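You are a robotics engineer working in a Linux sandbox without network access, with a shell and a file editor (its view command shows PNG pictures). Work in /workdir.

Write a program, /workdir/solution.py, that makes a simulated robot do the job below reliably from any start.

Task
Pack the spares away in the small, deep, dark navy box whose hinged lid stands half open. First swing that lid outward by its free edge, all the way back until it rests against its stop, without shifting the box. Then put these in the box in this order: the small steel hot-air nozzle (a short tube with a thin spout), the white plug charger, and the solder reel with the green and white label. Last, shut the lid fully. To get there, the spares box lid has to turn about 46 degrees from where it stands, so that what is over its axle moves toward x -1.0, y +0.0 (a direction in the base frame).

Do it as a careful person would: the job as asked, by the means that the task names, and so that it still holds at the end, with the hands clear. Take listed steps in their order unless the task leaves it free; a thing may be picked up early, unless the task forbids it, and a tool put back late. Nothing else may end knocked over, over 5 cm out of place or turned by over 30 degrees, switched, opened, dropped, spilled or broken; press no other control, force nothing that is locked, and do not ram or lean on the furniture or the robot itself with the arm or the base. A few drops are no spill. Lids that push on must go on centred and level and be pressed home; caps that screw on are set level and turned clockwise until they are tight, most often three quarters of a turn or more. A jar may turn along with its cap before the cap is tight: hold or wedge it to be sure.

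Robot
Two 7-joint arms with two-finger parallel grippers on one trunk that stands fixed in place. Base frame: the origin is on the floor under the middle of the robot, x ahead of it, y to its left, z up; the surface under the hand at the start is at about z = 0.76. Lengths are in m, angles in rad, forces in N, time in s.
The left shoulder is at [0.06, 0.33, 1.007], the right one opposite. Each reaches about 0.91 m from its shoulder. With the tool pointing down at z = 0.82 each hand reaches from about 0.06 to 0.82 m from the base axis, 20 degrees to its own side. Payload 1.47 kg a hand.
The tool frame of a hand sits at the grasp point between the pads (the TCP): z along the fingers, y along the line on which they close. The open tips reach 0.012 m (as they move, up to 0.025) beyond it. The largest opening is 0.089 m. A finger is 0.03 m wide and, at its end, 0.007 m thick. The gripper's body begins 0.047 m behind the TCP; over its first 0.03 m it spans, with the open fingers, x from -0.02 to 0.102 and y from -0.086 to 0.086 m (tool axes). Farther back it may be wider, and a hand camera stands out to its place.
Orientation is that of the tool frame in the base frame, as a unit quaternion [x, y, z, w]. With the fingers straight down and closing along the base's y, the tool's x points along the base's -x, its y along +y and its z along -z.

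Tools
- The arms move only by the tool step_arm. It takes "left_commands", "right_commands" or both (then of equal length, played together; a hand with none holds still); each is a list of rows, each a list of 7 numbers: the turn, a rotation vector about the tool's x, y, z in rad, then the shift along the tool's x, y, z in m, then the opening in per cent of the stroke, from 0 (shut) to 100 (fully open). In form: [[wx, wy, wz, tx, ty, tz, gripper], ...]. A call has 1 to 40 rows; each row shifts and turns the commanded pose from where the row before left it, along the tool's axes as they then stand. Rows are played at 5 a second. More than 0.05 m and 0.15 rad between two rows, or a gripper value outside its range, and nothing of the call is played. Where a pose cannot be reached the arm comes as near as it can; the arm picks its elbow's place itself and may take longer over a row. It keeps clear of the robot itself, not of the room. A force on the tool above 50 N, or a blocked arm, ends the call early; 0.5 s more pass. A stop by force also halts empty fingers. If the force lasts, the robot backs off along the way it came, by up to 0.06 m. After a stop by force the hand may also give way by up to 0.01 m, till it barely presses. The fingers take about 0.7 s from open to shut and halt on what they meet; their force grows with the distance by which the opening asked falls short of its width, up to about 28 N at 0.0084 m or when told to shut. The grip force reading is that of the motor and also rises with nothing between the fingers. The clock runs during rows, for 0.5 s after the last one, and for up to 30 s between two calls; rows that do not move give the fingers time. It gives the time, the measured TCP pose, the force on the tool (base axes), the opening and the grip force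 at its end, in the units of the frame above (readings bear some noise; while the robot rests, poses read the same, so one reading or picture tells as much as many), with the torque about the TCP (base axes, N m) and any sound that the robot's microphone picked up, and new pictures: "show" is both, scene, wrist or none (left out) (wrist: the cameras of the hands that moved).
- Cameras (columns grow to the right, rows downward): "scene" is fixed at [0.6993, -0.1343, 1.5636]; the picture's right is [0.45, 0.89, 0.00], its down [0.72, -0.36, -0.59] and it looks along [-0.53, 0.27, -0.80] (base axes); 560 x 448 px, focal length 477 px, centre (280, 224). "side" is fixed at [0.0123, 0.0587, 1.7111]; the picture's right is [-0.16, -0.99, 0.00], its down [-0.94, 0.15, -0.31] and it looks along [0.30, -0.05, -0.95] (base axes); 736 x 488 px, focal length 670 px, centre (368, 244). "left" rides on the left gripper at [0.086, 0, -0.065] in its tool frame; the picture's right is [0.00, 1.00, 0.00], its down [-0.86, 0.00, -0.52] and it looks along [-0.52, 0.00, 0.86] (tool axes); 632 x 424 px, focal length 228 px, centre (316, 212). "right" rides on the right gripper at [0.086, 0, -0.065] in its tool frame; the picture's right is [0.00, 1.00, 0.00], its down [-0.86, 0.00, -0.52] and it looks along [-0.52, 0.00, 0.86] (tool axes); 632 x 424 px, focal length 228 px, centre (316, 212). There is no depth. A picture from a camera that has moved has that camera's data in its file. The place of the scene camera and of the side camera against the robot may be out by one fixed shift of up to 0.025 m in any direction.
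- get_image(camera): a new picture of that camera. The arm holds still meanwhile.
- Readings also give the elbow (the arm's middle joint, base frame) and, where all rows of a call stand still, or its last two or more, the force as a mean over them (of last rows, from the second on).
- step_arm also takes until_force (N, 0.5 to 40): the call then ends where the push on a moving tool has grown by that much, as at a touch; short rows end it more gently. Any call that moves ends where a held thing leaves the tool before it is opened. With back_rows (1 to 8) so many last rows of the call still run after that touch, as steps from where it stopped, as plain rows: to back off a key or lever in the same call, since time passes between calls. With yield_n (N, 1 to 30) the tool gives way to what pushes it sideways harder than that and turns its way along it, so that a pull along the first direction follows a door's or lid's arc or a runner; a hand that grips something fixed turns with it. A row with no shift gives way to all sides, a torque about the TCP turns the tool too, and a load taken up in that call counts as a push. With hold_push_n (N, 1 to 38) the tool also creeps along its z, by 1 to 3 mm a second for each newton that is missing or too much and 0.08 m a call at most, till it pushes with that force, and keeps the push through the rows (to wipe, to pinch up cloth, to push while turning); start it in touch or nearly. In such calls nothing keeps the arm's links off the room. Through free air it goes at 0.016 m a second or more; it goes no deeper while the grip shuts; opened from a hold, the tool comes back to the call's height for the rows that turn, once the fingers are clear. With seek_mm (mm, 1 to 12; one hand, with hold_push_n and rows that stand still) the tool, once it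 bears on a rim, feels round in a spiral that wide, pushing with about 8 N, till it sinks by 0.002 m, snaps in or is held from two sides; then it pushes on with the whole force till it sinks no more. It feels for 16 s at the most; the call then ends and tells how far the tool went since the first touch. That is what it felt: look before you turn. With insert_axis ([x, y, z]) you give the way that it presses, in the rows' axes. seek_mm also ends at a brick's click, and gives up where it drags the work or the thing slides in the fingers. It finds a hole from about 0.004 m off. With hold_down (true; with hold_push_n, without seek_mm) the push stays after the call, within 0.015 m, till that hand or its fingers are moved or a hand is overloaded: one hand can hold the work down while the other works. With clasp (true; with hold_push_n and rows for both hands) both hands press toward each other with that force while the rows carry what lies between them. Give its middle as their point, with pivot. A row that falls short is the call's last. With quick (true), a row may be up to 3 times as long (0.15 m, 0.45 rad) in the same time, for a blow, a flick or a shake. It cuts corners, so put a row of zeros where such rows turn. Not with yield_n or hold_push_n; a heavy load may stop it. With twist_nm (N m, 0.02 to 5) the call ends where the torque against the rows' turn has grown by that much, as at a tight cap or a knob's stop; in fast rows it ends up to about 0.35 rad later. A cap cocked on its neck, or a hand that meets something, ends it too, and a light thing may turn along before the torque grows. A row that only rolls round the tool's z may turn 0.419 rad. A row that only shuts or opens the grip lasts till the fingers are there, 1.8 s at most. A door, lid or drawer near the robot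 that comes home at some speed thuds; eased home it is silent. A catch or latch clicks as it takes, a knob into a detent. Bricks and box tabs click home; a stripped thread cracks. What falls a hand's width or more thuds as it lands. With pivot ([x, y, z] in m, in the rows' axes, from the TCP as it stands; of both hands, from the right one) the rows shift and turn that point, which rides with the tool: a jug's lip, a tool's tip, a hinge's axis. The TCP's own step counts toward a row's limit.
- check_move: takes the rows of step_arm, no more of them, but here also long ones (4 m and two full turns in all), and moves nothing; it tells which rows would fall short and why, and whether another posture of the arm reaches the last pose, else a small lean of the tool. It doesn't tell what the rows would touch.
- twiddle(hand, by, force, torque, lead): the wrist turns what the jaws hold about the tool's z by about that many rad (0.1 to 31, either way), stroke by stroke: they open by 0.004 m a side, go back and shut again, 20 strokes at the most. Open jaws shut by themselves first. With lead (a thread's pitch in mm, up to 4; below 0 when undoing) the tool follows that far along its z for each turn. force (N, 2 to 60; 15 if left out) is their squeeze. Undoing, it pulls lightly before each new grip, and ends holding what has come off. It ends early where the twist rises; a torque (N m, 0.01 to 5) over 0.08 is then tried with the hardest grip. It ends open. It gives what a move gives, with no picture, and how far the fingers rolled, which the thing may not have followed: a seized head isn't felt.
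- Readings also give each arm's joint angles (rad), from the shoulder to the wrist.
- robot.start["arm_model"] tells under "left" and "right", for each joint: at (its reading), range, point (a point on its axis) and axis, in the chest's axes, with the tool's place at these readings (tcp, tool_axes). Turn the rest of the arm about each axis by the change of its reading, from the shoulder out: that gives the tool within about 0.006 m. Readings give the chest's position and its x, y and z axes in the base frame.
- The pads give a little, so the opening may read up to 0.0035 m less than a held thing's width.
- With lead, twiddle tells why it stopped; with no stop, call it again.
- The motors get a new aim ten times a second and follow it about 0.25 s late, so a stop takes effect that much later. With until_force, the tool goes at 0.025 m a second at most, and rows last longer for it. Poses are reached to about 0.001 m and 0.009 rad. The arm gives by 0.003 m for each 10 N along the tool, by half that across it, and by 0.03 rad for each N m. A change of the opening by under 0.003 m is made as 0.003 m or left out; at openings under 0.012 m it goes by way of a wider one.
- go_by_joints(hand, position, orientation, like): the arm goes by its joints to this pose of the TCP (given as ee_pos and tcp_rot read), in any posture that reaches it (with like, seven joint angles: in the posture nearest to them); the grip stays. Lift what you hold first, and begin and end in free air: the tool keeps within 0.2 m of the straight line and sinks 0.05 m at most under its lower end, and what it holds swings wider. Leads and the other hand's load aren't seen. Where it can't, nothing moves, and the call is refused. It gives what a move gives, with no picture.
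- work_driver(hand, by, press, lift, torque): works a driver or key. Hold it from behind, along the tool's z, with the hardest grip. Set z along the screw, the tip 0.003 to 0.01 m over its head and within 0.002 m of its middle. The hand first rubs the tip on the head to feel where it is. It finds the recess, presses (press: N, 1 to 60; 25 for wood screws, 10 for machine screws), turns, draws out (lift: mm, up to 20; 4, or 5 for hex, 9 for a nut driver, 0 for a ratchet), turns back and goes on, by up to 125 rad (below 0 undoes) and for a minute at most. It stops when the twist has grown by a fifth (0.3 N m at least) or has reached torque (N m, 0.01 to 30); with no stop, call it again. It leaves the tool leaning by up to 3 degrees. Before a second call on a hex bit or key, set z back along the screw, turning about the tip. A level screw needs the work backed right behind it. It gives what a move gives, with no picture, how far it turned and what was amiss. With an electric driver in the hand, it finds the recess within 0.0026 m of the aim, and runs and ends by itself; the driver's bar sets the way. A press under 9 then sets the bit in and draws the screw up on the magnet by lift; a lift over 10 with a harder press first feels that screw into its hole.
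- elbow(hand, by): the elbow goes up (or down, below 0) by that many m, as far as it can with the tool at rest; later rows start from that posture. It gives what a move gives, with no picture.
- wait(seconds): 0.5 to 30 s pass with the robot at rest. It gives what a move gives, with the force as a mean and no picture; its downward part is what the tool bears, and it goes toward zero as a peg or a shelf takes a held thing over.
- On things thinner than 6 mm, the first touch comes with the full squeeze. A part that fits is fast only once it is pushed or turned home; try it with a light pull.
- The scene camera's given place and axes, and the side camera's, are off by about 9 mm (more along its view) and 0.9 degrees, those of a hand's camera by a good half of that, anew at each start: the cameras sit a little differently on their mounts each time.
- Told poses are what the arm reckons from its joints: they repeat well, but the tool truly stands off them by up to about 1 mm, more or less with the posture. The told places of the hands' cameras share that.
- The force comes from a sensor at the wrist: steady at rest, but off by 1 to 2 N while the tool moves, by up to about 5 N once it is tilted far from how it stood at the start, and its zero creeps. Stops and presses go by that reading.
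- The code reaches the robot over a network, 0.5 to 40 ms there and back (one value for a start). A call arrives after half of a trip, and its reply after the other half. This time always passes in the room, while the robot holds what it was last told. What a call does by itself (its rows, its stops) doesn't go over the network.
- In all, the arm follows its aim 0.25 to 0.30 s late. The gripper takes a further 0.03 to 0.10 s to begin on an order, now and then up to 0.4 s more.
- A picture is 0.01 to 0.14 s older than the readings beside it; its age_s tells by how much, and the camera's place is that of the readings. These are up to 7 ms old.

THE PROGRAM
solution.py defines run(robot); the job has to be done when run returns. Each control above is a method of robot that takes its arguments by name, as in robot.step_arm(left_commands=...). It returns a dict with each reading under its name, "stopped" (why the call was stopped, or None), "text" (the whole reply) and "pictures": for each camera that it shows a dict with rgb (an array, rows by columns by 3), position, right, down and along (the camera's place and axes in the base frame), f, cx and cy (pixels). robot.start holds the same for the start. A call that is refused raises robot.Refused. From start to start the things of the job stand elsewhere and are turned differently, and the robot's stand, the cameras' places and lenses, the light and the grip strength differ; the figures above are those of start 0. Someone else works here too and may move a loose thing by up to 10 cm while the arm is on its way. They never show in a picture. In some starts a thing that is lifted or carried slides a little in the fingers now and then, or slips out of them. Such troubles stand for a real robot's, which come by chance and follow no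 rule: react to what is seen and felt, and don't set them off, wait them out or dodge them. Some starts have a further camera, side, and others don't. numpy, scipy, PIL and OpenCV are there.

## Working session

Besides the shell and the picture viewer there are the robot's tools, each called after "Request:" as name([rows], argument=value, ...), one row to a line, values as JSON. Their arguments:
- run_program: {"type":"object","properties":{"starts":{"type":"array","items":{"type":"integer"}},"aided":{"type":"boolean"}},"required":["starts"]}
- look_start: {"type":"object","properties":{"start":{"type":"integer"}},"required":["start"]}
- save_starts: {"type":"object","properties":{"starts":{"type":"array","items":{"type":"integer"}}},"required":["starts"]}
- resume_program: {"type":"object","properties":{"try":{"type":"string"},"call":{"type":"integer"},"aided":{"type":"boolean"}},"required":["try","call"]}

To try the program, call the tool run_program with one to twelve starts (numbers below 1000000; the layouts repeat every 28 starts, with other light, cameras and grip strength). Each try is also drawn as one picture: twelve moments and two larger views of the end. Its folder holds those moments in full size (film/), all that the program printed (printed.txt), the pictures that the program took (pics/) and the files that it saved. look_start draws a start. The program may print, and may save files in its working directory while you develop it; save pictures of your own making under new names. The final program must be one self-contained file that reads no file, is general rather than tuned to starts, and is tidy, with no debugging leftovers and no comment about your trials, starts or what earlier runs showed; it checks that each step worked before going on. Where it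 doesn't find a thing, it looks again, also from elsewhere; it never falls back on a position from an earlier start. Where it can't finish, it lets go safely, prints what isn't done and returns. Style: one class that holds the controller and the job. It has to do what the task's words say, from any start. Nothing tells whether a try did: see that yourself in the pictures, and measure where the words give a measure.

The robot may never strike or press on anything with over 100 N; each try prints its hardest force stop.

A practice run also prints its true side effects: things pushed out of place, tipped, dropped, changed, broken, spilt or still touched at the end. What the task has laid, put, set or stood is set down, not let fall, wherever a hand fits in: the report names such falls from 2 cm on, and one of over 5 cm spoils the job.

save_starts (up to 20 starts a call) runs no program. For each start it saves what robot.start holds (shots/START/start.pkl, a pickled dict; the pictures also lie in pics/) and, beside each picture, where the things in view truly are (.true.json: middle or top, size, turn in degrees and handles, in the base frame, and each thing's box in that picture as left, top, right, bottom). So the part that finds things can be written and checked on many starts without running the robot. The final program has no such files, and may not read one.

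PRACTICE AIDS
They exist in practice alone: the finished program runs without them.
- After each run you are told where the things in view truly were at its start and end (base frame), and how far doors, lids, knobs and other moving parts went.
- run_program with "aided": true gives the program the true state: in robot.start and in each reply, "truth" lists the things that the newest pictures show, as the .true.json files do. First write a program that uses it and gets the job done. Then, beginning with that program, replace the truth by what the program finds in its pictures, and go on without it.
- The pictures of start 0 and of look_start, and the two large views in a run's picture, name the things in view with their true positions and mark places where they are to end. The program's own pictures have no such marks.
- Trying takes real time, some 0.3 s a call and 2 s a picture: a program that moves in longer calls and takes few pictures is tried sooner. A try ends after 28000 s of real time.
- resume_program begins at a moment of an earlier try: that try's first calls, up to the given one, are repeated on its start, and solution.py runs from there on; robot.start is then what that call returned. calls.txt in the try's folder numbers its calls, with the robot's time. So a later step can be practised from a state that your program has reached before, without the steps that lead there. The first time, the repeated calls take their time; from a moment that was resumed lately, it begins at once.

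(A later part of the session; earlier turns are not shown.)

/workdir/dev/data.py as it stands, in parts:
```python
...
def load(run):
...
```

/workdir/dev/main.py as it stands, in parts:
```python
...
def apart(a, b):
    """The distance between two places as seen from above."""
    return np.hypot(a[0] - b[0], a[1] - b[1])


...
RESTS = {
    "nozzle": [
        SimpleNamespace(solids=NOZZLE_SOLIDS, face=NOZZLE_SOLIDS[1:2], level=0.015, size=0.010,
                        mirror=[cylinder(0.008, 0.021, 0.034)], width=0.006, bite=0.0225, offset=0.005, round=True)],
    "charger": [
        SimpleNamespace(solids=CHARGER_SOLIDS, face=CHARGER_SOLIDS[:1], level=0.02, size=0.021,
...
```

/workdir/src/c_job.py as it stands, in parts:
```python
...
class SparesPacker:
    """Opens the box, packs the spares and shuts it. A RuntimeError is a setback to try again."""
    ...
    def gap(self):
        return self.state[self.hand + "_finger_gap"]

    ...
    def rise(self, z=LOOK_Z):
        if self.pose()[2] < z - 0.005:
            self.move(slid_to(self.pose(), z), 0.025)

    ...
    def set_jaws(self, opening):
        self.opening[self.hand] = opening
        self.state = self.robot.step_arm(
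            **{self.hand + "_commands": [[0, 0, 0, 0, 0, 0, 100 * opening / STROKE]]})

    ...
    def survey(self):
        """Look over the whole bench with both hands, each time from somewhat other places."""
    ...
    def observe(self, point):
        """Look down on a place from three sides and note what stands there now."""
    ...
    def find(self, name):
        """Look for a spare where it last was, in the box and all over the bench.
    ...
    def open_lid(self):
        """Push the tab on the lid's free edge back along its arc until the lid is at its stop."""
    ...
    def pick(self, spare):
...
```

```bash
cd /workdir; cat dev/hook.py; cat dev/rep.py; cat dev/build.sh dev/exp.sh; ls runs/014_start6; head -c 1500 runs/014_start6/trace.txt; echo; cat runs/014_start6/printed.txt | head -20
```

```text
import pickle,time,numpy as np,traceback
import sys,copy
def snap():
    f=sys._getframe()
    while f:
        p=f.f_locals.get('self')
        if type(p).__name__=='SparesPacker':
            return dict(box=copy.deepcopy(p.box),spares={k:(v.position.copy(),v.heading,getattr(v,'score',0)) for k,v in p.spares.items()},packed=copy.deepcopy(p.packed),held=p.held and copy.deepcopy(p.held.solids),mounts=p.mounts)
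        f=f.f_back
class Logger:
    def __init__(s,robot):
        s._r=robot; s.start=robot.start; s.Refused=robot.Refused; s.calls=[]; s.f=open('trace.txt','w')
    def __getattr__(s,n):
        def call(**kw):
            try: out=getattr(s._r,n)(**kw)
            except s.Refused as e: s.f.write('REFUSED %s %s\n'%(n,str(e)[:300])); raise
            s.calls.append((n,kw,out)); out['snap']=snap()
            fn=[f.name for f in traceback.extract_stack()[:-1] if f.filename.endswith('solution.py') and f.name not in('run','attempt','<lambda>','play')]
            if n=='wait': s.f.write('%d t%.1f %s\n'%(len(s.calls),out['time_s'],'/'.join(fn)+'/wait'))
            elif n!='get_image':
                h=kw.get('hand') or [k for k in kw if k.endswith('_commands')][0].split('_')[0]
                s.f.write('%d t%.1f %s %s n%d %s gap %.4f F%s q%s el%.2f %s%s\n'%(len(s.calls),out['time_s'],'/'.join(fn),h,len(kw.get(h+'_commands',[])),out[h+'_ee_pos'],out[h+'_finger_gap'],out[h+'_wrist_force'],np.round(out[h+'_joint angles'],1).tolist(),out[h+'_elbow'][2],(out['stopped'] or '')[:110],[l for l in out['text'].split('\n') if 'heard' in l or 'out of reach' in l] or ''))
            else:
                T=[(t['name'][-8:],t['centre'],t.get('now',t.get('yaw')),t.get('tilt')) for t in out.get('truth',[]) if t['name'] in('spares box lid','navy spares box','spare hot-air nozzle','plug charger','solder reel')]
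                s.f.write('%d PIC %s %s\n'%(len(s.calls),'/'.join(fn),T))
            s.f.flush(); return out
        return call
def logged(run,robot):
    L=Logger(robot); said=set()
    def say(*a):
        t=' '.join(map(str,a)); L.f.write('# '+t+'\n')
        if t not in said and not t.startswith('Done'): print(t[:160])
        said.add(t)
    run.__globals__['print']=say
    try: run(L)
    finally: pickle.dump((L.start,L.calls),open('calls.pkl','wb'))
class Refused(Exception): pass
class Replay:
        s.start,s.calls=pickle.load(open(path,'rb')); s.i=0; s.Refused=Refused
    def __getattr__(s,n):
        def call(**kw):
            m,k,out=s.calls[s.i]; s.i+=1
            if m!=n: raise KeyboardInterrupt('replay differs at %d'%s.i)
            return out
        return call
import sys,glob,pickle,re,numpy as np
from scipy.spatial.transform import Rotation as R
NM={'spare hot-air nozzle':'nozzle','plug charger':'charger','solder reel':'reel','navy spares box':'box','spares box lid':'lid'}
def rep(d,verbose):
    start,calls=pickle.load(open(d+'/calls.pkl','rb')); lines=open(d+'/trace.txt').read().split('\n')
    K={}; out=[]; state=start; since=[]; order=iter(['nozzle','charger','reel']); cur=None; grip=None
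    for l in lines:
        if l.startswith('# Done'):
            if 'open' in l or 'pack' in l: cur=next(order,None)
            continue
        if l.startswith(('#','REF')): out.append('['+l[2:100].replace('Setback ','')+']'); continue
        if not l: continue
        i=int(l.split()[0]); n,kw,o=calls[i-1]; tag=l.split()[2]
        if n=='wait': state=o; continue
        if n!='get_image':
            h=kw.get('hand') or [k for k in kw if k.endswith('_commands')][0].split('_')[0]
            state=o; since.append(tag)
            for t in o['text'].split('\n'):
                if 'heard' in t and 'shut_lid' not in tag or 'out of reach' in t: out.append('{%d %s}'%(i,t[:80]))
            if o['stopped'] and 'as much as was asked' not in o['stopped']: out.append('{%d %s %s}'%(i,tag,o['stopped'][:150]))
            if tag.endswith('set_down/set_jaws') and verbose: out.append('rel%.1f'%(1e3*(o[h+'_ee_pos'][2]-.764)))
            if 'shut_lid' in tag and 'until_force' in kw and verbose: out.append('F%d:%.1f%s'%(kw['until_force'],1e3*(o[h+'_ee_pos'][2]-.8643),'*'*('click' in o['text'])))
            continue
        for t in o.get('truth',[]):
            k=NM.get(t['name'])
            if not k or k=='lid': continue
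            c=np.array(t['centre']); 
            if k in K:
                dd=1e3*np.linalg.norm(c-K[k]['centre']); ph='+'.join(sorted({s.split('/')[-2] for s in since if '/' in s and s.split('/')[-2] in('stroke','open_lid','shut_lid','set_down','pick')}))
                if k=='box' and dd>(1.1 if verbose else 2.3): out.append('BOX%.0f@%d%s'%(dd,i,ph))
                if k!='box' and dd>3 and not any(('put_in' in s) for s in since): out.append('%s moved %.0f@%d'%(k,dd,i))
                if k!='box' and abs(t.get('tilt',0)-K[k].get('tilt',0))>4: out.append('%s tilt %s@%d'%(k,t.get('tilt'),i))
            if k==cur and 'put_in_box' in tag and verbose:
                ax=R.from_quat(state[h+'_tcp_rot']).as_matrix(); out.append('%s%s'%(k[0],np.round(1e3*(c-state[h+'_ee_pos'])@ax).astype(int).tolist()))
            K[k]=t
        since=[]
    print(d.split('/')[-1],' '.join(out).replace(', ',','))
v='-v' in sys.argv
for p in sys.argv[1:]:
    if p[0]!='-':
        for d in sorted(glob.glob('/workdir/runs/'+p+'*'),key=lambda d:int(d.split('start')[1])): rep(d,v)
cd /workdir; cat src/a_models.py src/b_vision.py src/c_job.py > dev/main.py; cp dev/main.py solution.py
if [ "$1" != final ]; then cat >> solution.py <<X

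import sys; sys.path.insert(0,'/workdir/dev'); import hook
_run=run
def run(robot): hook.logged(_run,robot)
X
fi
python -c "import ast;ast.parse(open('/workdir/solution.py').read())"
# builds solution.py = main + experiment file (defines run2(robot)) + hook
cd /workdir; sh dev/build.sh final; cat $1 >> solution.py; cat >> solution.py <<Y

import sys; sys.path.insert(0,'/workdir/dev'); import hook
def run(robot): hook.logged(run2,robot)
Y
calls.pkl
calls.txt
film
film.png
pics
printed.txt
solution.py
trace.txt
1 t3.0 run2/survey/use/park/fly right n0 [0.3398, -0.4805, 1.1204] gap 0.0889 F[-0.3, 0.0, 0.2] q[-0.5, -0.5, -0.0, 2.1, -0.0, 1.6, -0.5] el1.29 
2 t4.0 run2/survey/fly left n0 [0.3095, 0.1397, 1.1002] gap 0.0889 F[0.2, 0.0, -0.1] q[0.7, -0.5, -0.0, 2.2, -0.0, 1.5, -2.5] el1.29 
3 t5.0 run2/survey/look/wait
4 PIC run2/survey/look [(' box lid', [0.384, -0.086, 0.877], 53.8, None), ('r nozzle', [0.28, 0.175, 0.777], 45.0, 0), ('ares box', [0.406, -0.083, 0.797], 98.0, 0), (' charger', [0.502, 0.167, 0.772], 157.0, 0), ('der reel', [0.293, -0.015, 0.772], 142.0, 0)]
5 t7.7 run2/survey/fly left n0 [0.4507, -0.0805, 1.0805] gap 0.0889 F[-0.1, 0.3, 0.3] q[0.7, 0.2, 0.1, 1.5, 0.1, 1.4, -0.8] el1.28 
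6 t8.7 run2/survey/look/wait
7 PIC run2/survey/look [(' box lid', [0.384, -0.086, 0.877], 53.8, None), ('r nozzle', [0.28, 0.175, 0.777], 45.0, 0), ('ares box', [0.406, -0.083, 0.797], 98.0, 0), (' charger', [0.502, 0.167, 0.772], 157.0, 0), ('der reel', [0.293, -0.015, 0.772], 142.0, 0)]
8 t11.5 run2/survey/fly left n0 [0.5496, 0.0797, 1.0801] gap 0.0889 F[-0.1, -0.4, 0.2] q[0.7, 0.1, -0.2, 1.7, -0.2, 1.2, 0.9] el1.29 
9 t12.5 run2/survey/look/wait
10 PIC run2/survey/look [(' box lid', [0.384, -0.086, 0.877], 53.8, None), ('r nozzle', [0.28, 0.175, 0.777], 45.0, 0), ('ares box', [0.406, -0.083, 0.797], 98.0, 0), (' charger', [0.502, 0.167, 0.772], 157.0, 0), ('der reel', [0.293, -0.015, 0.772], 142.0, 0)]
11 t15.0 run2/survey/use/park/fly left n0 [0.3397, 0.4799, 1.1201] gap 0.0889 F[0.
Traceback (most recent call last):
  File "solution.py", line 1278, in run
    def run(robot): hook.logged(run2,robot)
                    ~~~~~~~~~~~^^^^^^^^^^^^
  File "/workdir/dev/hook.py", line 35, in logged
    try: run(L)
         ~~~^^^
  File "solution.py", line 1268, in run2
    sp=P.find(name); P.pick(sp); P.handled.clear(); P.rise([.96,.90,1.0,.93][k]); P.held=None; P.set_jaws(P.gap()+0.012); robot.wait(seconds=2); P.rise()
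                     ~~~~~~^^^^
  File "solution.py", line 1193, in pick
    hand, (above, pose, *_), grip = self.plan_pick(spare)
                                    ~~~~~~~~~~~~~~^^^^^^^
  File "solution.py", line 969, in plan_pick
    slots[hold] = self.slots(spare, held_solids(spare, *hold))[:3]
                  ~~~~~~~~~~^^^^^^^^^^^^^^^^^^^^^^^^^^^^^^^^^^
```

```bash
cd /workdir; cat dev/data.py dev/ed.py dev/t_plan.py
```

```text
"""load views (with truth) from a run's calls.pkl"""
import sys,pickle,os,numpy as np,cv2
sys.path.insert(0,'/workdir/dev')
import main as M
NM={'spare hot-air nozzle':'nozzle','plug charger':'charger','solder reel':'reel','navy spares box':'box','spares box lid':'lid'}
def load(run):
    run=run if '/' in run else '/workdir/runs/'+run
    start,calls=pickle.load(open(run+'/calls.pkl','rb'))
    tags={int(l.split()[0]):l.split()[2] for l in open(run+'/trace.txt') if l[0].isdigit() and len(l.split())>2}
    state=start; out=[]; known={}
    for i,(n,kw,o) in enumerate(calls,1):
        if n!='get_image': state=o; continue
        h=kw['camera']
        pos=np.array(state[h+'_ee_pos']); ax=M.Rotation.from_quat(state[h+'_tcp_rot']).as_matrix()
        sol=[pos+s@ax.T for s in M.finger_solids(state[h+'_finger_gap'])]
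        v=M.make_view(o['pictures'][h],h,np.zeros(6),sol); v.rgb=o['pictures'][h]['rgb']; v.n=i; v.tag=tags[i]; v.tcp=pos; v.tool=ax; v.gap=state[h+'_finger_gap']
        for t in o.get('truth',[]):
            if t['name'] in NM: known[NM[t['name']]]=t
        v.truth=dict(known); out.append(v)
    cp=run+'/mounts.pkl'
    if os.path.exists(cp): m=pickle.load(open(cp,'rb'))
    else:
        m=M.calibrate(out[:6]); pickle.dump(m,open(cp,'wb'))
    for v in out: M.set_mount(v,m[v.hand])
    return out
def true_box(v):
    b,l=v.truth['box'],v.truth['lid']
    return np.array([b['centre'][0],b['centre'][1],np.radians(b['yaw']-90),np.radians(l['now'])])
def draw(v,solids=(),col=(0,255,0),img=None,k=1):
    img=cv2.resize(v.rgb,None,fx=k,fy=k,interpolation=cv2.INTER_CUBIC) if img is None else img
    for s in solids:
        p=(M.project(v,s)+0.5)*k-0.5; cv2.polylines(img,[cv2.convexHull(np.round(p*8).astype(np.int32))],True,col,1,cv2.LINE_AA,3)
    return img
def sheet(imgs,cols,path):
    h,w=imgs[0].shape[:2]; imgs=[cv2.resize(i,(w,h)) for i in imgs]
    while len(imgs)%cols: imgs.append(np.zeros_like(imgs[0]))
    cv2.imwrite(path,np.vstack([np.hstack(imgs[i:i+cols]) for i in range(0,len(imgs),cols)])[...,::-1])
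def true_spare(v,n):
    t=v.truth[n]; h=np.radians(t['yaw']); c=np.array([*t['centre'][:2],.76])-(n=='charger')*.009*M.direction(h)
    return M.SimpleNamespace(name=n,rest=M.RESTS[n][0],position=c,heading=h)
def groups(V):
    out=[];i=0
    while i<len(V):
        k=6 if V[i].tag.endswith('survey/look') else 3 if V[i].tag.endswith('observe/look') else 1
        out.append(V[i:i+k]); i+=k
    return out
def ref_mounts(d,V=None):
    """mounts from bench grain of many views + true box edges"""
    cp=d+'/ref.pkl'
    if os.path.exists(cp): return pickle.load(open(cp,'rb'))
    V=V or load(d); vs=V[:6]
    for h in M.SIDE:
        o=[v for v in V[6:] if v.hand==h and 'put_in' not in v.tag and 'shut' not in v.tag]
        vs+=[v for v in o if 'pick' in v.tag and v.tcp[2]>.9][:3]+[v for v in o if 'observe' in v.tag][:3]+[v for v in o if v.tcp[2]<.9][:2]
    m=pickle.load(open(d+'/mounts.pkl','rb')); x=np.r_[m['left'],m['right']]; sp=np.array(([.004]*3+[.008]*3)*2)
    def setm(x):
        for v in vs: M.set_mount(v,x[:6] if v.hand=='left' else x[6:])
    for reach in (8,4,3):
        setm(x); mt=M.match_bench(vs,11); E=[]
        for v in vs:
            sol=M.box_solids(true_box(v)); w,n=M.outline(v,M.hand_mask(v),sol); P=w@np.concatenate(sol); e,f,_=M.box_edges(v,M.project(v,P),n,reach)
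            if v.tcp[2]>.9: E.append((v,P[f],n[f],e[f]))
        def cost(x):
            setm(x)
            a=M.match_misses(mt,True).ravel()/.001
            b=np.concatenate([((M.project(v,P)-e)*n).sum(1) for v,P,n,e in E])/.7
            return np.r_[a,b,x/sp*.5]
        x=M.least_squares(cost,x,loss='cauchy',x_scale=sp,ftol=1e-5).x
    out={'left':x[:6],'right':x[6:]}; pickle.dump(out,open(cp,'wb'))
    for v in V: M.set_mount(v,m[v.hand])
    return out
def mount_err(m,r):
    """error (mm) of a point seen at typical places: camera-frame points at 0.15 and 0.3 m"""
    P=np.array([[0,-.03,.15],[0,-.1,.30],[.1,-.05,.3],[-.1,-.05,.3]]); e=[]
    a=(P-m[:3])@M.rotation(m[3:]); b=(P-r[:3])@M.rotation(r[3:])
    return 1e3*np.linalg.norm(a[:,:2]/a[:,2:]-b[:,:2]/b[:,2:],axis=1)*P[:,2]
import re
def sub(path,old,new):
    s=open(path).read(); assert s.count(old)==1,(path,old[:60],s.count(old)); open(path,'w').write(s.replace(old,new))
def between(path,a,b,new):
    s=open(path).read(); i=s.index(a); j=s.index(b,i+1); open(path,'w').write(s[:i]+new+s[j:])
A,B,C=('/workdir/src/'+n for n in ('a_models.py','b_vision.py','c_job.py'))
from main import *
from geo import shot,truth
import time
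NAME={'nozzle':'spare hot-air nozzle','charger':'plug charger','reel':'solder reel'}
def setup(s):
    T=truth(s); P=SparesPacker(SimpleNamespace(start=shot(s))); b=T['navy spares box']
    P.box=np.array([*b['centre'][:2],np.radians(b['yaw']-90),LID_STOP])
    for n in RESTS:
        t=T[NAME[n]]; h=np.radians(t['yaw']); c=np.array([*t['centre'][:2],.76])-(n=='charger')*.009*direction(h)
        P.spares[n]=SimpleNamespace(name=n,rest=RESTS[n][0],position=c,heading=h)
    return P
if __name__=='__main__':
  for s in range(28):
    P=setup(s); o='%d'%s; t=time.time()
    for n in RESTS:
        sp=P.spares[n]
        try:
            hand,poses,g=P.plan_pick(sp); sl=poses[-1]; H=held_solids(sp,*g.angles[:2]); room=[r for r,p in P.slots(sp,H) if abs(p[3]-sl[3])<1e-6]
            o+=' | %s %s r%.0f p%.0f r%.0f o%.0f > y%.0f %.1f'%(n[:3],hand[0],1e3*g.room,*np.degrees(g.angles[1:]),(g.opening-sp.rest.width)*1e3,np.degrees(sl[3]-P.box[2]),room[0]*1e3)
            m=sl[:3]+tool_axes(sl[3])@H[0].mean(0); sp.position=np.r_[m[:2],FLOOR_Z]; sp.heading=sl[3]-g.angles[0]; P.packed[n]=sp.position
        except RuntimeError as e: o+=' | %s FAIL'%(n); P.packed[n]=np.r_[P.box[:2],0]
    print(o,'%.0fs'%(time.time()-t))
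```

```bash
cd /workdir; awk 'NR>17{ if ($2=="PIC") {print $1,$3; sub(/.*\[\(/,"[(");} else print $1,$2,$3,$4,$6,$7,$8,$9,$10}' runs/014_start6/trace.txt | head -40; grep PIC runs/014_start6/trace.txt | sed -n 7,12p | cut -c1-330
```

```text
18 t25.5 run2/survey/fly right [0.5504, -0.0807, 1.0796] gap 0.0889
19 t26.5 run2/survey/look/wait      
20 run2/survey/look
21 t32.8 run2/find/home_in/observe/use/park/fly right [0.3395, -0.4802, 1.1198] gap 0.0889
22 t35.3 run2/find/home_in/observe/fly left [0.2803, 0.1736, 1.0295] gap 0.0889
23 t36.3 run2/find/home_in/observe/look/wait      
24 run2/find/home_in/observe/look
25 t39.3 run2/find/home_in/observe/fly left [0.2806, 0.1738, 1.0299] gap 0.0889
26 t40.3 run2/find/home_in/observe/look/wait      
27 run2/find/home_in/observe/look
28 t43.3 run2/find/home_in/observe/fly left [0.2805, 0.1734, 1.0298] gap 0.0889
29 t44.3 run2/find/home_in/observe/look/wait      
30 run2/find/home_in/observe/look
31 t50.4 run2/find/home_in/observe/fly left [0.2792, 0.1755, 1.0301] gap 0.0889
32 t51.4 run2/find/home_in/observe/look/wait      
33 run2/find/home_in/observe/look
34 t54.5 run2/find/home_in/observe/fly left [0.2792, 0.1754, 1.0301] gap 0.0889
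35 t55.5 run2/find/home_in/observe/look/wait      
36 run2/find/home_in/observe/look
37 t58.4 run2/find/home_in/observe/fly left [0.2791, 0.1755, 1.03] gap 0.0889
38 t59.4 run2/find/home_in/observe/look/wait      
39 run2/find/home_in/observe/look
40 t65.6 run2/find/home_in/observe/fly left [0.2791, 0.1752, 1.03] gap 0.0889
41 t66.6 run2/find/home_in/observe/look/wait      
42 run2/find/home_in/observe/look
43 t69.6 run2/find/home_in/observe/fly left [0.2793, 0.1754, 1.0299] gap 0.0889
44 t70.6 run2/find/home_in/observe/look/wait      
45 run2/find/home_in/observe/look
46 t73.6 run2/find/home_in/observe/fly left [0.2792, 0.1751, 1.0299] gap 0.0889
47 t74.6 run2/find/home_in/observe/look/wait      
48 run2/find/home_in/observe/look
49 t81.5 run2/find/home_in/observe/fly left [0.5097, 0.1632, 1.0303] gap 0.0889
50 t82.5 run2/find/home_in/observe/look/wait      
51 run2/find/home_in/observe/look
52 t85.5 run2/find/home_in/observe/fly left [0.5094, 0.1626, 1.0297] gap 0.0889
53 t86.5 run2/find/home_in/observe/look/wait      
54 run2/find/home_in/observe/look
55 t89.6 run2/find/home_in/observe/fly left [0.5097, 0.1632, 1.0299] gap 0.0889
56 t90.6 run2/find/home_in/observe/look/wait      
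57 run2/find/home_in/observe/look
24 PIC run2/find/home_in/observe/look [(' box lid', [0.384, -0.086, 0.877], 53.8, None), ('r nozzle', [0.28, 0.175, 0.777], 45.0, 0), ('ares box', [0.406, -0.083, 0.797], 98.0, 0), (' charger', [0.502, 0.167, 0.772], 157.0, 0), ('der reel', [0.293, -0.015, 0.772], 142.0, 0)]
27 PIC run2/find/home_in/observe/look [(' box lid', [0.384, -0.086, 0.877], 53.8, None), ('r nozzle', [0.28, 0.175, 0.777], 45.0, 0), ('ares box', [0.406, -0.083, 0.797], 98.0, 0), (' charger', [0.502, 0.167, 0.772], 157.0, 0), ('der reel', [0.293, -0.015, 0.772], 142.0, 0)]
30 PIC run2/find/home_in/observe/look [(' box lid', [0.384, -0.086, 0.877], 53.8, None), ('r nozzle', [0.28, 0.175, 0.777], 45.0, 0), ('ares box', [0.406, -0.083, 0.797], 98.0, 0), (' charger', [0.502, 0.167, 0.772], 157.0, 0), ('der reel', [0.293, -0.015, 0.772], 142.0, 0)]
33 PIC run2/find/home_in/observe/look [(' box lid', [0.384, -0.086, 0.877], 53.8, None), ('r nozzle', [0.28, 0.175, 0.777], 45.0, 0), ('ares box', [0.406, -0.083, 0.797], 98.0, 0), (' charger', [0.502, 0.167, 0.772], 157.0, 0), ('der reel', [0.293, -0.015, 0.772], 142.0, 0)]
36 PIC run2/find/home_in/observe/look [(' box lid', [0.384, -0.086, 0.877], 53.8, None), ('r nozzle', [0.28, 0.175, 0.777], 45.0, 0), ('ares box', [0.406, -0.083, 0.797], 98.0, 0), (' charger', [0.502, 0.167, 0.772], 157.0, 0), ('der reel', [0.293, -0.015, 0.772], 142.0, 0)]
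39 PIC run2/find/home_in/observe/look [(' box lid', [0.384, -0.086, 0.877], 53.8, None), ('r nozzle', [0.28, 0.175, 0.777], 45.0, 0), ('ares box', [0.406, -0.083, 0.797], 98.0, 0), (' charger', [0.502, 0.167, 0.772], 157.0, 0), ('der reel', [0.293, -0.015, 0.772], 142.0, 0)]
```

```bash
cd /workdir; sh dev/build.sh final; tail -5 solution.py
```

```text
            self.set_down(self.held.origin)


def run(robot):
    SparesPacker(robot).run()
```

Request:
run_program(starts=[15,26,27])

```text
start 15: the program ran to its end; ended at 243 s after 144 calls; force stops 0; side effects: none; picture: runs/015_start15/film.png
truly, at the start (base frame, m): spares box lid middle [0.384, -0.024, 0.877], turned to 53.8 degrees (shut 0.0, open 100.0); spare hot-air nozzle middle [0.328, 0.075, 0.777], turned 109.0 degrees; navy spares box middle [0.404, -0.035, 0.797], turned 61.0 degrees; plug charger middle [0.305, 0.148, 0.772], turned -103.0 degrees; solder reel middle [0.294, -0.011, 0.772], turned 93.0 degrees; soldering station plug middle [0.54, -0.292, 0.91], turned 0.0 degrees; soldering station cord middle [0.521, -0.329, 0.795]; opened phone housing middle [0.54, 0.13, 0.753], turned 170.0 degrees; orange keypad flex middle [0.536, 0.109, 0.753], turned 162.0 degrees
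truly, at the end (base frame, m): spares box lid middle [0.404, -0.035, 0.838], turned to -0.0 degrees (shut 0.0, open 100.0); spare hot-air nozzle middle [0.419, -0.072, 0.781], turned -9.0 degrees; navy spares box middle [0.404, -0.035, 0.797], turned 61.0 degrees; plug charger middle [0.401, -0.022, 0.776], turned 111.0 degrees; solder reel middle [0.401, -0.03, 0.8], turned -88.0 degrees; soldering station middle [0.516, -0.455, 0.802], turned 90.0 degrees; brass wool tip cleaner middle [0.5, -0.555, 0.778], turned 90.0 degrees; iron power switch middle [0.576, -0.419, 0.812], turned to -12.0 degrees (shut -12.0, open 12.0); soldering station cord middle [0.521, -0.329, 0.795]; iron temperature knob middle [0.578, -0.479, 0.792], turned to 0.0 degrees (shut 0.0, open 270.0)
truly, parts that move: spares box lid turns from 0 (shut) to 100 (open) degrees: 53.8 at the start, -0 to 100 on the way, -0 at the end; iron power switch turns from -12 (shut) to 12 (open) degrees: -12 at the start, -12 to -12 on the way, -12 at the end; iron temperature knob turns from 0 (shut) to 270 (open) degrees: 0 at the start, 0 to 0 on the way, 0 at the end; tool case lid turns from 0 (shut) to 105 (open) degrees: -0 at the start, -0 to -0 on the way, -0 at the end
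Done: find the box
Done: open the lid
Done: pack the nozzle
Done: pack the charger
Done: pack the reel
Done: shut the lid

start 26: the program ran to its end; ended at 263 s after 169 calls; force stops 0; side effects: none; picture: runs/015_start26/film.png
truly, at the start (base frame, m): spares box lid middle [0.436, -0.085, 0.877], turned to 53.8 degrees (shut 0.0, open 100.0); spare hot-air nozzle middle [0.456, 0.068, 0.777], turned 18.0 degrees; navy spares box middle [0.445, -0.064, 0.797], turned 157.0 degrees; plug charger middle [0.396, 0.059, 0.772], turned -111.0 degrees; solder reel middle [0.256, 0.011, 0.772], turned -143.0 degrees; soldering station plug middle [0.59, -0.242, 0.91], turned 0.0 degrees; soldering station cord middle [0.571, -0.279, 0.795]; soldering station middle [0.566, -0.405, 0.802], turned 90.0 degrees; orange keypad flex middle [0.586, 0.159, 0.753], turned 162.0 degrees; iron power switch middle [0.626, -0.369, 0.812], turned to -12.0 degrees (shut -12.0, open 12.0); opened phone housing middle [0.59, 0.18, 0.753], turned 170.0 degrees
truly, at the end (base frame, m): spares box lid middle [0.446, -0.062, 0.838], turned to -0.0 degrees (shut 0.0, open 100.0); spare hot-air nozzle middle [0.418, -0.03, 0.781], turned 9.0 degrees; navy spares box middle [0.446, -0.063, 0.797], turned 157.0 degrees; plug charger middle [0.452, -0.074, 0.776], turned -73.0 degrees; solder reel middle [0.448, -0.063, 0.8], turned -167.0 degrees; soldering station middle [0.566, -0.405, 0.802], turned 90.0 degrees; soldering station plug middle [0.59, -0.242, 0.91], turned 0.0 degrees; brass wool tip cleaner middle [0.55, -0.505, 0.778], turned 90.0 degrees; iron power switch middle [0.626, -0.369, 0.812], turned to -12.0 degrees (shut -12.0, open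 12.0); iron temperature knob middle [0.628, -0.429, 0.792], turned to 0.0 degrees (shut 0.0, open 270.0); soldering station cord middle [0.571, -0.279, 0.795]
truly, parts that move: spares box lid turns from 0 (shut) to 100 (open) degrees: 53.8 at the start, -0 to 100 on the way, -0 at the end; iron power switch turns from -12 (shut) to 12 (open) degrees: -12 at the start, -12 to -12 on the way, -12 at the end; iron temperature knob turns from 0 (shut) to 270 (open) degrees: 0 at the start, 0 to 0 on the way, 0 at the end; tool case lid turns from 0 (shut) to 105 (open) degrees: -0 at the start, -0 to -0 on the way, -0 at the end; side cutters arm turns from 0 (shut) to 26 (open) degrees: -0 at the start, -0 to -0 on the way, -0 at the end
Done: find the box
Done: open the lid
Done: pack the nozzle
Done: pack the charger
Setback (pack the reel): the reel seemed to have moved
Done: pack the reel
Done: shut the lid

start 27: the program ran to its end; ended at 240 s after 147 calls; force stops 0; side effects: none; picture: runs/015_start27/film.png
truly, at the start (base frame, m): spares box lid middle [0.484, -0.098, 0.877], turned to 53.8 degrees (shut 0.0, open 100.0); spare hot-air nozzle middle [0.298, -0.042, 0.777], turned -164.0 degrees; navy spares box middle [0.477, -0.12, 0.797], turned -17.0 degrees; plug charger middle [0.409, -0.019, 0.772], turned -176.0 degrees; solder reel middle [0.302, -0.232, 0.772], turned -18.0 degrees; soldering station plug middle [0.64, -0.292, 0.91], turned 0.0 degrees; orange keypad flex middle [0.636, 0.109, 0.753], turned 162.0 degrees; opened phone housing middle [0.64, 0.13, 0.753], turned 170.0 degrees; soldering station cord middle [0.621, -0.329, 0.795]
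truly, at the end (base frame, m): spares box lid middle [0.478, -0.119, 0.838], turned to -0.0 degrees (shut 0.0, open 100.0); spare hot-air nozzle middle [0.511, -0.143, 0.781], turned 163.0 degrees; navy spares box middle [0.478, -0.118, 0.797], turned -17.0 degrees; plug charger middle [0.477, -0.126, 0.776], turned -70.0 degrees; solder reel middle [0.474, -0.121, 0.8], turned -10.0 degrees; soldering station plug middle [0.64, -0.292, 0.91], turned 0.0 degrees; soldering station middle [0.616, -0.455, 0.802], turned 90.0 degrees; brass wool tip cleaner middle [0.6, -0.555, 0.778], turned 90.0 degrees
truly, parts that move: spares box lid turns from 0 (shut) to 100 (open) degrees: 53.8 at the start, -0 to 100 on the way, -0 at the end; tool case lid turns from 0 (shut) to 105 (open) degrees: -0 at the start, -0 to -0 on the way, -0 at the end; iron power switch turns from -12 (shut) to 12 (open) degrees: -12 at the start, -12 to -12 on the way, -12 at the end; side cutters arm turns from 0 (shut) to 26 (open) degrees: -0 at the start, -0 to -0 on the way, -0 at the end
Done: find the box
Done: open the lid
Done: pack the nozzle
Done: pack the charger
Done: pack the reel
Done: shut the lid
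```

View /workdir/runs/015_start26/film.png

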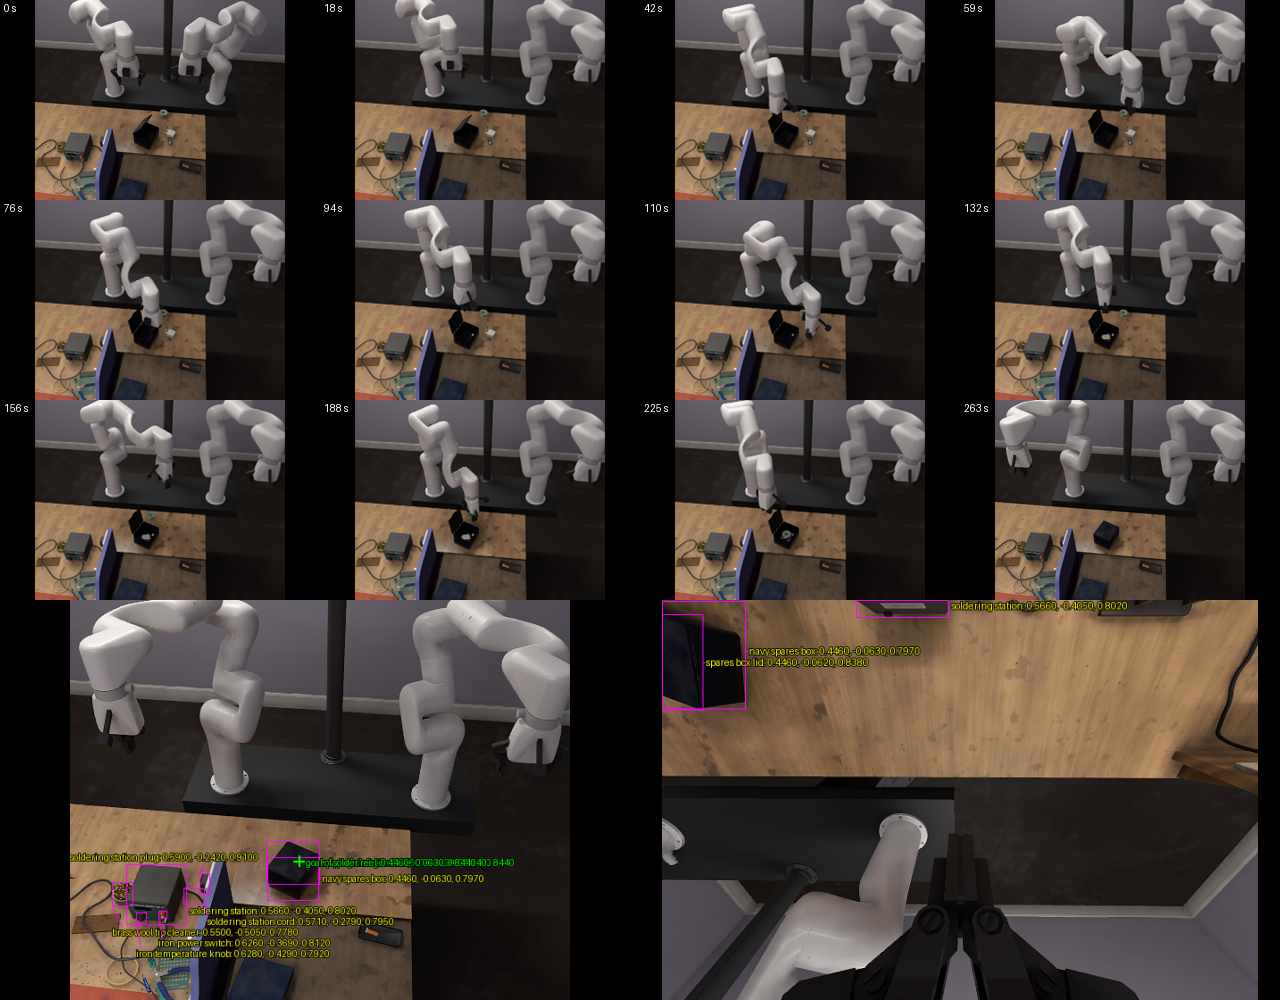

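```bash
cd /workdir; cp solution.py fallback_015.py
```

```text
(no output)
```

```bash
cd /workdir; cat > dev/x_drop.py <<'E'

NMS={'nozzle':'spare hot-air nozzle','charger':'plug charger','reel':'solder reel'}
def tru(P,name):
    r=P.robot.get_image(camera=P.hand)
    t=[x for x in r.get('truth',[]) if x['name']==NMS[name]]
    return t[0] if t else None
def run2(robot):
    P=SparesPacker(robot); P.survey(); P.open_lid(); out=[]
    P.packed['charger']=None; del P.packed['charger']
    slots=P.slots
    def sl(spare,solids):
        had='charger' in P.packed
        if not had: P.packed['charger']=np.r_[P.box[:2],0]
        r=slots(spare,solids)
        if not had: del P.packed['charger']
        return r
    P.slots=sl
    for name in RESTS:
        for k in range(4):
            try:
                sp=P.find(name); P.pick(sp); P.handled.clear(); P.rise([.96,.90,1.0,.93][k]); P.held=None; P.set_jaws(P.gap()+0.012); robot.wait(seconds=2); P.rise()
                t=tru(P,name)
                if not t: out.append(name+' lost'); break
                out.append('%s t%s z%.3f d%.0f'%(name[0],t.get('tilt'),t['centre'][2],1e3*apart(t['centre'],sp.position)))
                P.observe(np.array(t['centre']))
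                if t.get('tilt',0)>10: P.spares[name].position=np.array([*t['centre'][:2],.76]); P.packed[name]=np.r_[P.box[:2],0]; break
            except RuntimeError as e: out.append(str(e)[:30])
    print(' | '.join(out[:7])); print(' | '.join(out[7:]))
E
sh dev/exp.sh dev/x_drop.py
```

```text
(no output)
```

Request:
run_program(starts=[6,7,13,25], aided=true)

```text
start 6: the program ran to its end; ended at 302 s after 214 calls; force stops 0; side effects: charger was dropped, not set down; solder reel was dropped, not set down; spare hot-air nozzle was let fall 3 cm into its place; plug charger was let fall 19 cm into its place; solder reel was let fall 15 cm into its place; picture: runs/016_start6/film.png
truly, at the start (base frame, m): spares box lid middle [0.384, -0.086, 0.877], turned to 53.8 degrees (shut 0.0, open 100.0); spare hot-air nozzle middle [0.28, 0.175, 0.777], turned 45.0 degrees; navy spares box middle [0.406, -0.083, 0.797], turned 98.0 degrees; plug charger middle [0.502, 0.167, 0.772], turned 157.0 degrees; solder reel middle [0.293, -0.015, 0.772], turned 142.0 degrees; soldering station plug middle [0.59, -0.242, 0.91], turned 0.0 degrees; soldering station cord middle [0.571, -0.279, 0.795]; orange keypad flex middle [0.586, 0.159, 0.753], turned 162.0 degrees; opened phone housing middle [0.59, 0.18, 0.753], turned 170.0 degrees; soldering station middle [0.566, -0.405, 0.802], turned 90.0 degrees
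truly, at the end (base frame, m): spares box lid middle [0.344, -0.092, 0.884], turned to 100.0 degrees (shut 0.0, open 100.0); spare hot-air nozzle middle [0.372, 0.203, 0.777], turned 37.0 degrees; navy spares box middle [0.405, -0.083, 0.797], turned 98.0 degrees; plug charger middle [0.472, 0.096, 0.778], turned 164.0 degrees; solder reel middle [0.264, -0.029, 0.784], turned 78.0 degrees; soldering station middle [0.566, -0.405, 0.802], turned 90.0 degrees; soldering station plug middle [0.59, -0.242, 0.91], turned 0.0 degrees; soldering station cord middle [0.571, -0.279, 0.795]
truly, parts that move: spares box lid turns from 0 (shut) to 100 (open) degrees: 53.8 at the start, 53.8 to 100 on the way, 100 at the end; tool case lid turns from 0 (shut) to 105 (open) degrees: -0 at the start, -0 to -0 on the way, -0 at the end; iron power switch turns from -12 (shut) to 12 (open) degrees: -12 at the start, -12 to -12 on the way, -12 at the end; side cutters arm turns from 0 (shut) to 26 (open) degrees: -0 at the start, -0 to -0 on the way, -0 at the end
n t0 z0.777 d28 | n t0 z0.777 d6 | the nozzle slipped out of the  | the nozzle slipped out of the  | the charger slipped out of the | c t0 z0.772 d50 | c t90 z0
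r t90 z0.784 d33

start 7: the program ran to its end; ended at 444 s after 303 calls; force stops 0; side effects: solder reel on the floor; nozzle spare on the floor; solder reel was dropped, not set down; charger was dropped, not set down; plug charger was let fall 12 cm into its place; solder reel was let fall 81 cm into its place; picture: runs/016_start7/film.png
truly, at the start (base frame, m): spares box lid middle [0.387, 0.048, 0.877], turned to 53.8 degrees (shut 0.0, open 100.0); spare hot-air nozzle middle [0.402, 0.222, 0.777], turned 21.0 degrees; navy spares box middle [0.37, 0.033, 0.797], turned -48.0 degrees; plug charger middle [0.501, -0.049, 0.772], turned 69.0 degrees; solder reel middle [0.263, -0.121, 0.772], turned -60.0 degrees; soldering station plug middle [0.59, -0.242, 0.91], turned 0.0 degrees; opened phone housing middle [0.59, 0.18, 0.753], turned 170.0 degrees; orange keypad flex middle [0.586, 0.158, 0.753], turned 162.0 degrees; soldering station cord middle [0.571, -0.279, 0.795]
truly, at the end (base frame, m): spares box lid middle [0.417, 0.076, 0.884], turned to 100.0 degrees (shut 0.0, open 100.0); spare hot-air nozzle middle [-1.327, 0.644, 0.012], turned 147.0 degrees; navy spares box middle [0.371, 0.034, 0.797], turned -48.0 degrees; plug charger middle [0.495, 0.045, 0.772], turned -170.0 degrees; solder reel middle [0.277, -0.035, 0.024], turned 105.0 degrees; soldering station plug middle [0.59, -0.242, 0.91], turned 0.0 degrees
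truly, parts that move: spares box lid turns from 0 (shut) to 100 (open) degrees: 53.8 at the start, 53.8 to 100 on the way, 100 at the end; tool case lid turns from 0 (shut) to 105 (open) degrees: -0 at the start, -0 to -0 on the way, -0 at the end; iron power switch turns from -12 (shut) to 12 (open) degrees: -12 at the start, -12 to -12 on the way, -12 at the end; iron temperature knob turns from 0 (shut) to 270 (open) degrees: 0 at the start, 0 to 0 on the way, 0 at the end; side cutters arm turns from 0 (shut) to 26 (open) degrees: -0 at the start, -0 to -0 on the way, -0 at the end
the nozzle seemed to have move | the nozzle slipped out of the  | the left hand did not get ther | the nozzle is not to be seen | c t0 z0.772 d2 | c t0 z0.772 d
c t180 z0.772 d5 | r t0 z0.772 d47 | r t0 z0.772 d11 | the reel slipped out of the fi | the reel is not to be seen

start 13: the program ran to its end; ended at 247 s after 176 calls; force stops 0; side effects: nozzle spare was dropped, not set down; charger was dropped, not set down; solder reel was dropped, not set down; spare hot-air nozzle was let fall 15 cm into its place; plug charger was let fall 19 cm into its place; solder reel was let fall 16 cm into its place; picture: runs/016_start13/film.png
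truly, at the start (base frame, m): spares box lid middle [0.617, 0.042, 0.877], turned to 53.8 degrees (shut 0.0, open 100.0); spare hot-air nozzle middle [0.494, 0.21, 0.777], turned -105.0 degrees; navy spares box middle [0.634, 0.027, 0.797], turned 49.0 degrees; plug charger middle [0.701, 0.228, 0.772], turned 39.0 degrees; solder reel middle [0.701, -0.204, 0.772], turned 103.0 degrees
truly, at the end (base frame, m): spares box lid middle [0.587, 0.069, 0.884], turned to 100.0 degrees (shut 0.0, open 100.0); spare hot-air nozzle middle [0.571, 0.195, 0.772], turned -101.0 degrees; navy spares box middle [0.633, 0.028, 0.797], turned 49.0 degrees; plug charger middle [0.721, 0.228, 0.778], turned 41.0 degrees; solder reel middle [0.643, -0.184, 0.784], turned 112.0 degrees; soldering station plug middle [0.79, -0.242, 0.91], turned 0.0 degrees; soldering station cord middle [0.771, -0.279, 0.795]; soldering station middle [0.766, -0.405, 0.802], turned 90.0 degrees; iron power switch middle [0.826, -0.369, 0.812], turned to -12.0 degrees (shut -12.0, open 12.0); iron temperature knob middle [0.828, -0.429, 0.792], turned to 0.0 degrees (shut 0.0, open 270.0); black hard rubber block middle [0.89, -0.325, 0.764], turned 102.0 degrees; side cutters arm middle [0.948, -0.298, 0.768], turned to -0.0 degrees (shut 0.0, open 26.0); brass wool tip cleaner middle [0.75, -0.505, 0.778], turned 90.0 degrees; solder practice board middle [0.95, -0.313, 0.761], turned 102.0 degrees; tool case lid middle [1.006, -0.103, 0.778], turned to -0.0 degrees (shut 0.0, open 105.0)
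truly, parts that move: spares box lid turns from 0 (shut) to 100 (open) degrees: 53.8 at the start, 53.8 to 100 on the way, 100 at the end; tool case lid turns from 0 (shut) to 105 (open) degrees: -0 at the start, -0 to -0 on the way, -0 at the end; iron power switch turns from -12 (shut) to 12 (open) degrees: -12 at the start, -12 to -12 on the way, -12 at the end; side cutters arm turns from 0 (shut) to 26 (open) degrees: -0 at the start, -0 to -0 on the way, -0 at the end; iron temperature knob turns from 0 (shut) to 270 (open) degrees: 0 at the start, 0 to 0 on the way, 0 at the end
n t90 z0.772 d79 | c t0 z0.772 d6 | c t0 z0.772 d45 | c t90 z0.778 d50 | r t0 z0.772 d59 | r t90 z0.784 d4

start 25: the program ran to its end; ended at 287 s after 202 calls; force stops 0; side effects: nozzle spare on the floor; solder reel was dropped, not set down; nozzle spare was dropped, not set down; charger was dropped, not set down; plug charger was let fall 16 cm into its place; solder reel was let fall 19 cm into its place; picture: runs/016_start25/film.png
truly, at the start (base frame, m): spares box lid middle [0.406, -0.02, 0.877], turned to 53.8 degrees (shut 0.0, open 100.0); spare hot-air nozzle middle [0.436, 0.195, 0.777], turned -6.0 degrees; navy spares box middle [0.417, -0.04, 0.797], turned 29.0 degrees; plug charger middle [0.501, 0.146, 0.772], turned -96.0 degrees; solder reel middle [0.496, -0.15, 0.772], turned -168.0 degrees; soldering station plug middle [0.64, -0.242, 0.91], turned 0.0 degrees; soldering station cord middle [0.621, -0.279, 0.795]; soldering station middle [0.616, -0.405, 0.802], turned 90.0 degrees
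truly, at the end (base frame, m): spares box lid middle [0.387, 0.016, 0.884], turned to 100.0 degrees (shut 0.0, open 100.0); spare hot-air nozzle middle [0.927, -0.584, 0.012], turned -155.0 degrees; navy spares box middle [0.416, -0.038, 0.797], turned 29.0 degrees; plug charger middle [0.488, 0.153, 0.778], turned -93.0 degrees; solder reel middle [0.553, -0.154, 0.772], turned 128.0 degrees; soldering station plug middle [0.64, -0.242, 0.91], turned 0.0 degrees; soldering station cord middle [0.621, -0.279, 0.795]; soldering station middle [0.616, -0.405, 0.802], turned 90.0 degrees; tool case lid middle [0.856, -0.103, 0.778], turned to -0.0 degrees (shut 0.0, open 105.0); blue tool case middle [0.855, -0.103, 0.761], turned 79.0 degrees; orange keypad flex middle [0.636, 0.159, 0.753], turned 162.0 degrees; thin black cable offcut middle [0.804, -0.41, 0.773]; opened phone housing middle [0.64, 0.18, 0.753], turned 170.0 degrees
truly, parts that move: spares box lid turns from 0 (shut) to 100 (open) degrees: 53.8 at the start, 53.8 to 100 on the way, 100 at the end; tool case lid turns from 0 (shut) to 105 (open) degrees: -0 at the start, -0 to -0 on the way, -0 at the end; iron power switch turns from -12 (shut) to 12 (open) degrees: -12 at the start, -12 to -12 on the way, -12 at the end; side cutters arm turns from 0 (shut) to 26 (open) degrees: -0 at the start, -0 to -0 on the way, -0 at the end; iron temperature knob turns from 0 (shut) to 270 (open) degrees: 0 at the start, 0 to 0 on the way, 0 at the end
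n t0 z0.777 d36 | n t0 z0.777 d10 | n t90 z0.772 d36 | c t90 z0.778 d14 | the reel seemed to have moved | r t0 z0.772 d26 | r t180 z0.772 d28
```

```bash
cd /workdir
for s in 6 7; do echo == $s; grep -n -B2 -A0 "left the tool" runs/016_start$s/trace.txt | grep -v PIC | cut -c1-120 | sed 's/ F\[.*//' ; done; grep -h -o "[a-z ]*left the tool.*" runs/016_start*/trace.txt | sort | uniq -c
```

```text
== 6
92-92 t132.0 run2/pick/move right n8 [0.2547, 0.1626, 0.8068] gap 0.0300
93-93 t133.1 run2/pick/set_jaws right n1 [0.2547, 0.1625, 0.8067] gap 0.0059
94:94 t135.1 run2/rise/move right n8 [0.255, 0.1625, 0.9983] gap 0.0000
--
122-122 t174.1 run2/pick/move left n9 [0.3341, 0.1813, 0.8064] gap 0.0300
123-123 t175.3 run2/pick/set_jaws left n1 [0.3341, 0.1813, 0.8065] gap 0.0059
124:124 t176.7 run2/rise/move left n5 [0.3341, 0.1809, 0.9217] gap 0.0000
--
133-133 t189.7 run2/pick/move left n8 [0.5135, 0.1603, 0.795] gap 0.0601
134-134 t190.9 run2/pick/set_jaws left n1 [0.5138, 0.1604, 0.7952] gap 0.0363
135:135 t192.2 run2/rise/move left n7 [0.5137, 0.1605, 0.8836] gap 0.0000
== 7
72-72 t108.0 run2/pick/set_jaws left n1 [0.4427, 0.1868, 0.8067] gap 0.0059
73-73 t109.3 run2/rise/move left n4 [0.4432, 0.1866, 0.9009] gap 0.0000
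74:74 t109.9 run2/find/home_in/observe/fly/rise/move left n6 [0.4435, 0.1869, 0.9041] gap 0.0000
--
262-262 t386.6 run2/pick/move right n9 [0.2404, -0.0747, 0.7879] gap 0.0691
263-263 t388.2 run2/pick/set_jaws right n1 [0.2404, -0.0747, 0.788] gap 0.0456
264:264 t389.8 run2/rise/move right n9 [0.2394, -0.0752, 0.9189] gap 0.0000
      4  the held thing left the tool; the commanded pose is now the measured one
      1  the held thing left the tool; the commanded pose is now the measured one['heard: thud']
```

```bash
cd /workdir; cat > dev/slips.py <<'E'
import sys,glob,pickle,numpy as np
for p in sys.argv[1:]:
  for d in sorted(glob.glob('/workdir/runs/'+p+'*')):
    try: start,calls=pickle.load(open(d+'/calls.pkl','rb'))
    except Exception: continue
    prev=None; t0=None; nl=0; held=False
    for i,(n,kw,o) in enumerate(calls,1):
        if n=='get_image': continue
        H=o.get('snap',{}) and o['snap'].get('held') is not None and o['snap'].get('held')
        if H and not held: t0=prev['time_s']; nl+=1; p0={h:np.array(prev[h+'_ee_pos']) for h in('left','right')}
        held=bool(H)
        if held and n!='wait':
            h=kw.get('hand') or [k for k in kw if k.endswith('_commands')][0].split('_')[0]
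            if 'left the tool' in str(o['stopped']) or o[h+'_finger_gap']<0.003:
                print(d[-13:],i,'lift',nl,'dt%.1f'%(o['time_s']-t0),'dz%.3f'%(o[h+'_ee_pos'][2]-p0[h][2]),'dxy%.3f'%np.linalg.norm((o[h+'_ee_pos']-p0[h])[:2]),'gap0 %.4f'%prev[h+'_finger_gap'],'rows',len(kw.get(h+'_commands',[])),str(o['stopped'])[:40])
        prev=o
E
python dev/slips.py 012 013 016
```

```text
s/013_start20 112 lift 3 dt2.5 dz0.170 dxy0.000 gap0 0.0461 rows 7 stopped in row 7 (right hand): the held 
s/013_start23 75 lift 2 dt2.1 dz0.092 dxy0.000 gap0 0.0360 rows 9 stopped in row 5 (right hand): the held 
s/013_start23 92 lift 3 dt3.2 dz0.207 dxy0.001 gap0 0.0360 rows 9 stopped in row 9 (right hand): the held 
ns/016_start6 94 lift 3 dt2.0 dz0.192 dxy0.000 gap0 0.0059 rows 8 stopped in row 8 (right hand): the held 
ns/016_start6 124 lift 4 dt1.4 dz0.115 dxy0.000 gap0 0.0059 rows 5 stopped in row 5 (left hand): the held t
ns/016_start6 135 lift 5 dt1.3 dz0.088 dxy0.000 gap0 0.0363 rows 7 stopped in row 4 (left hand): the held t
ns/016_start7 73 lift 1 dt1.3 dz0.094 dxy0.001 gap0 0.0059 rows 4 None
ns/016_start7 264 lift 8 dt1.6 dz0.131 dxy0.001 gap0 0.0456 rows 9 stopped in row 6 (right hand): the held 
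```

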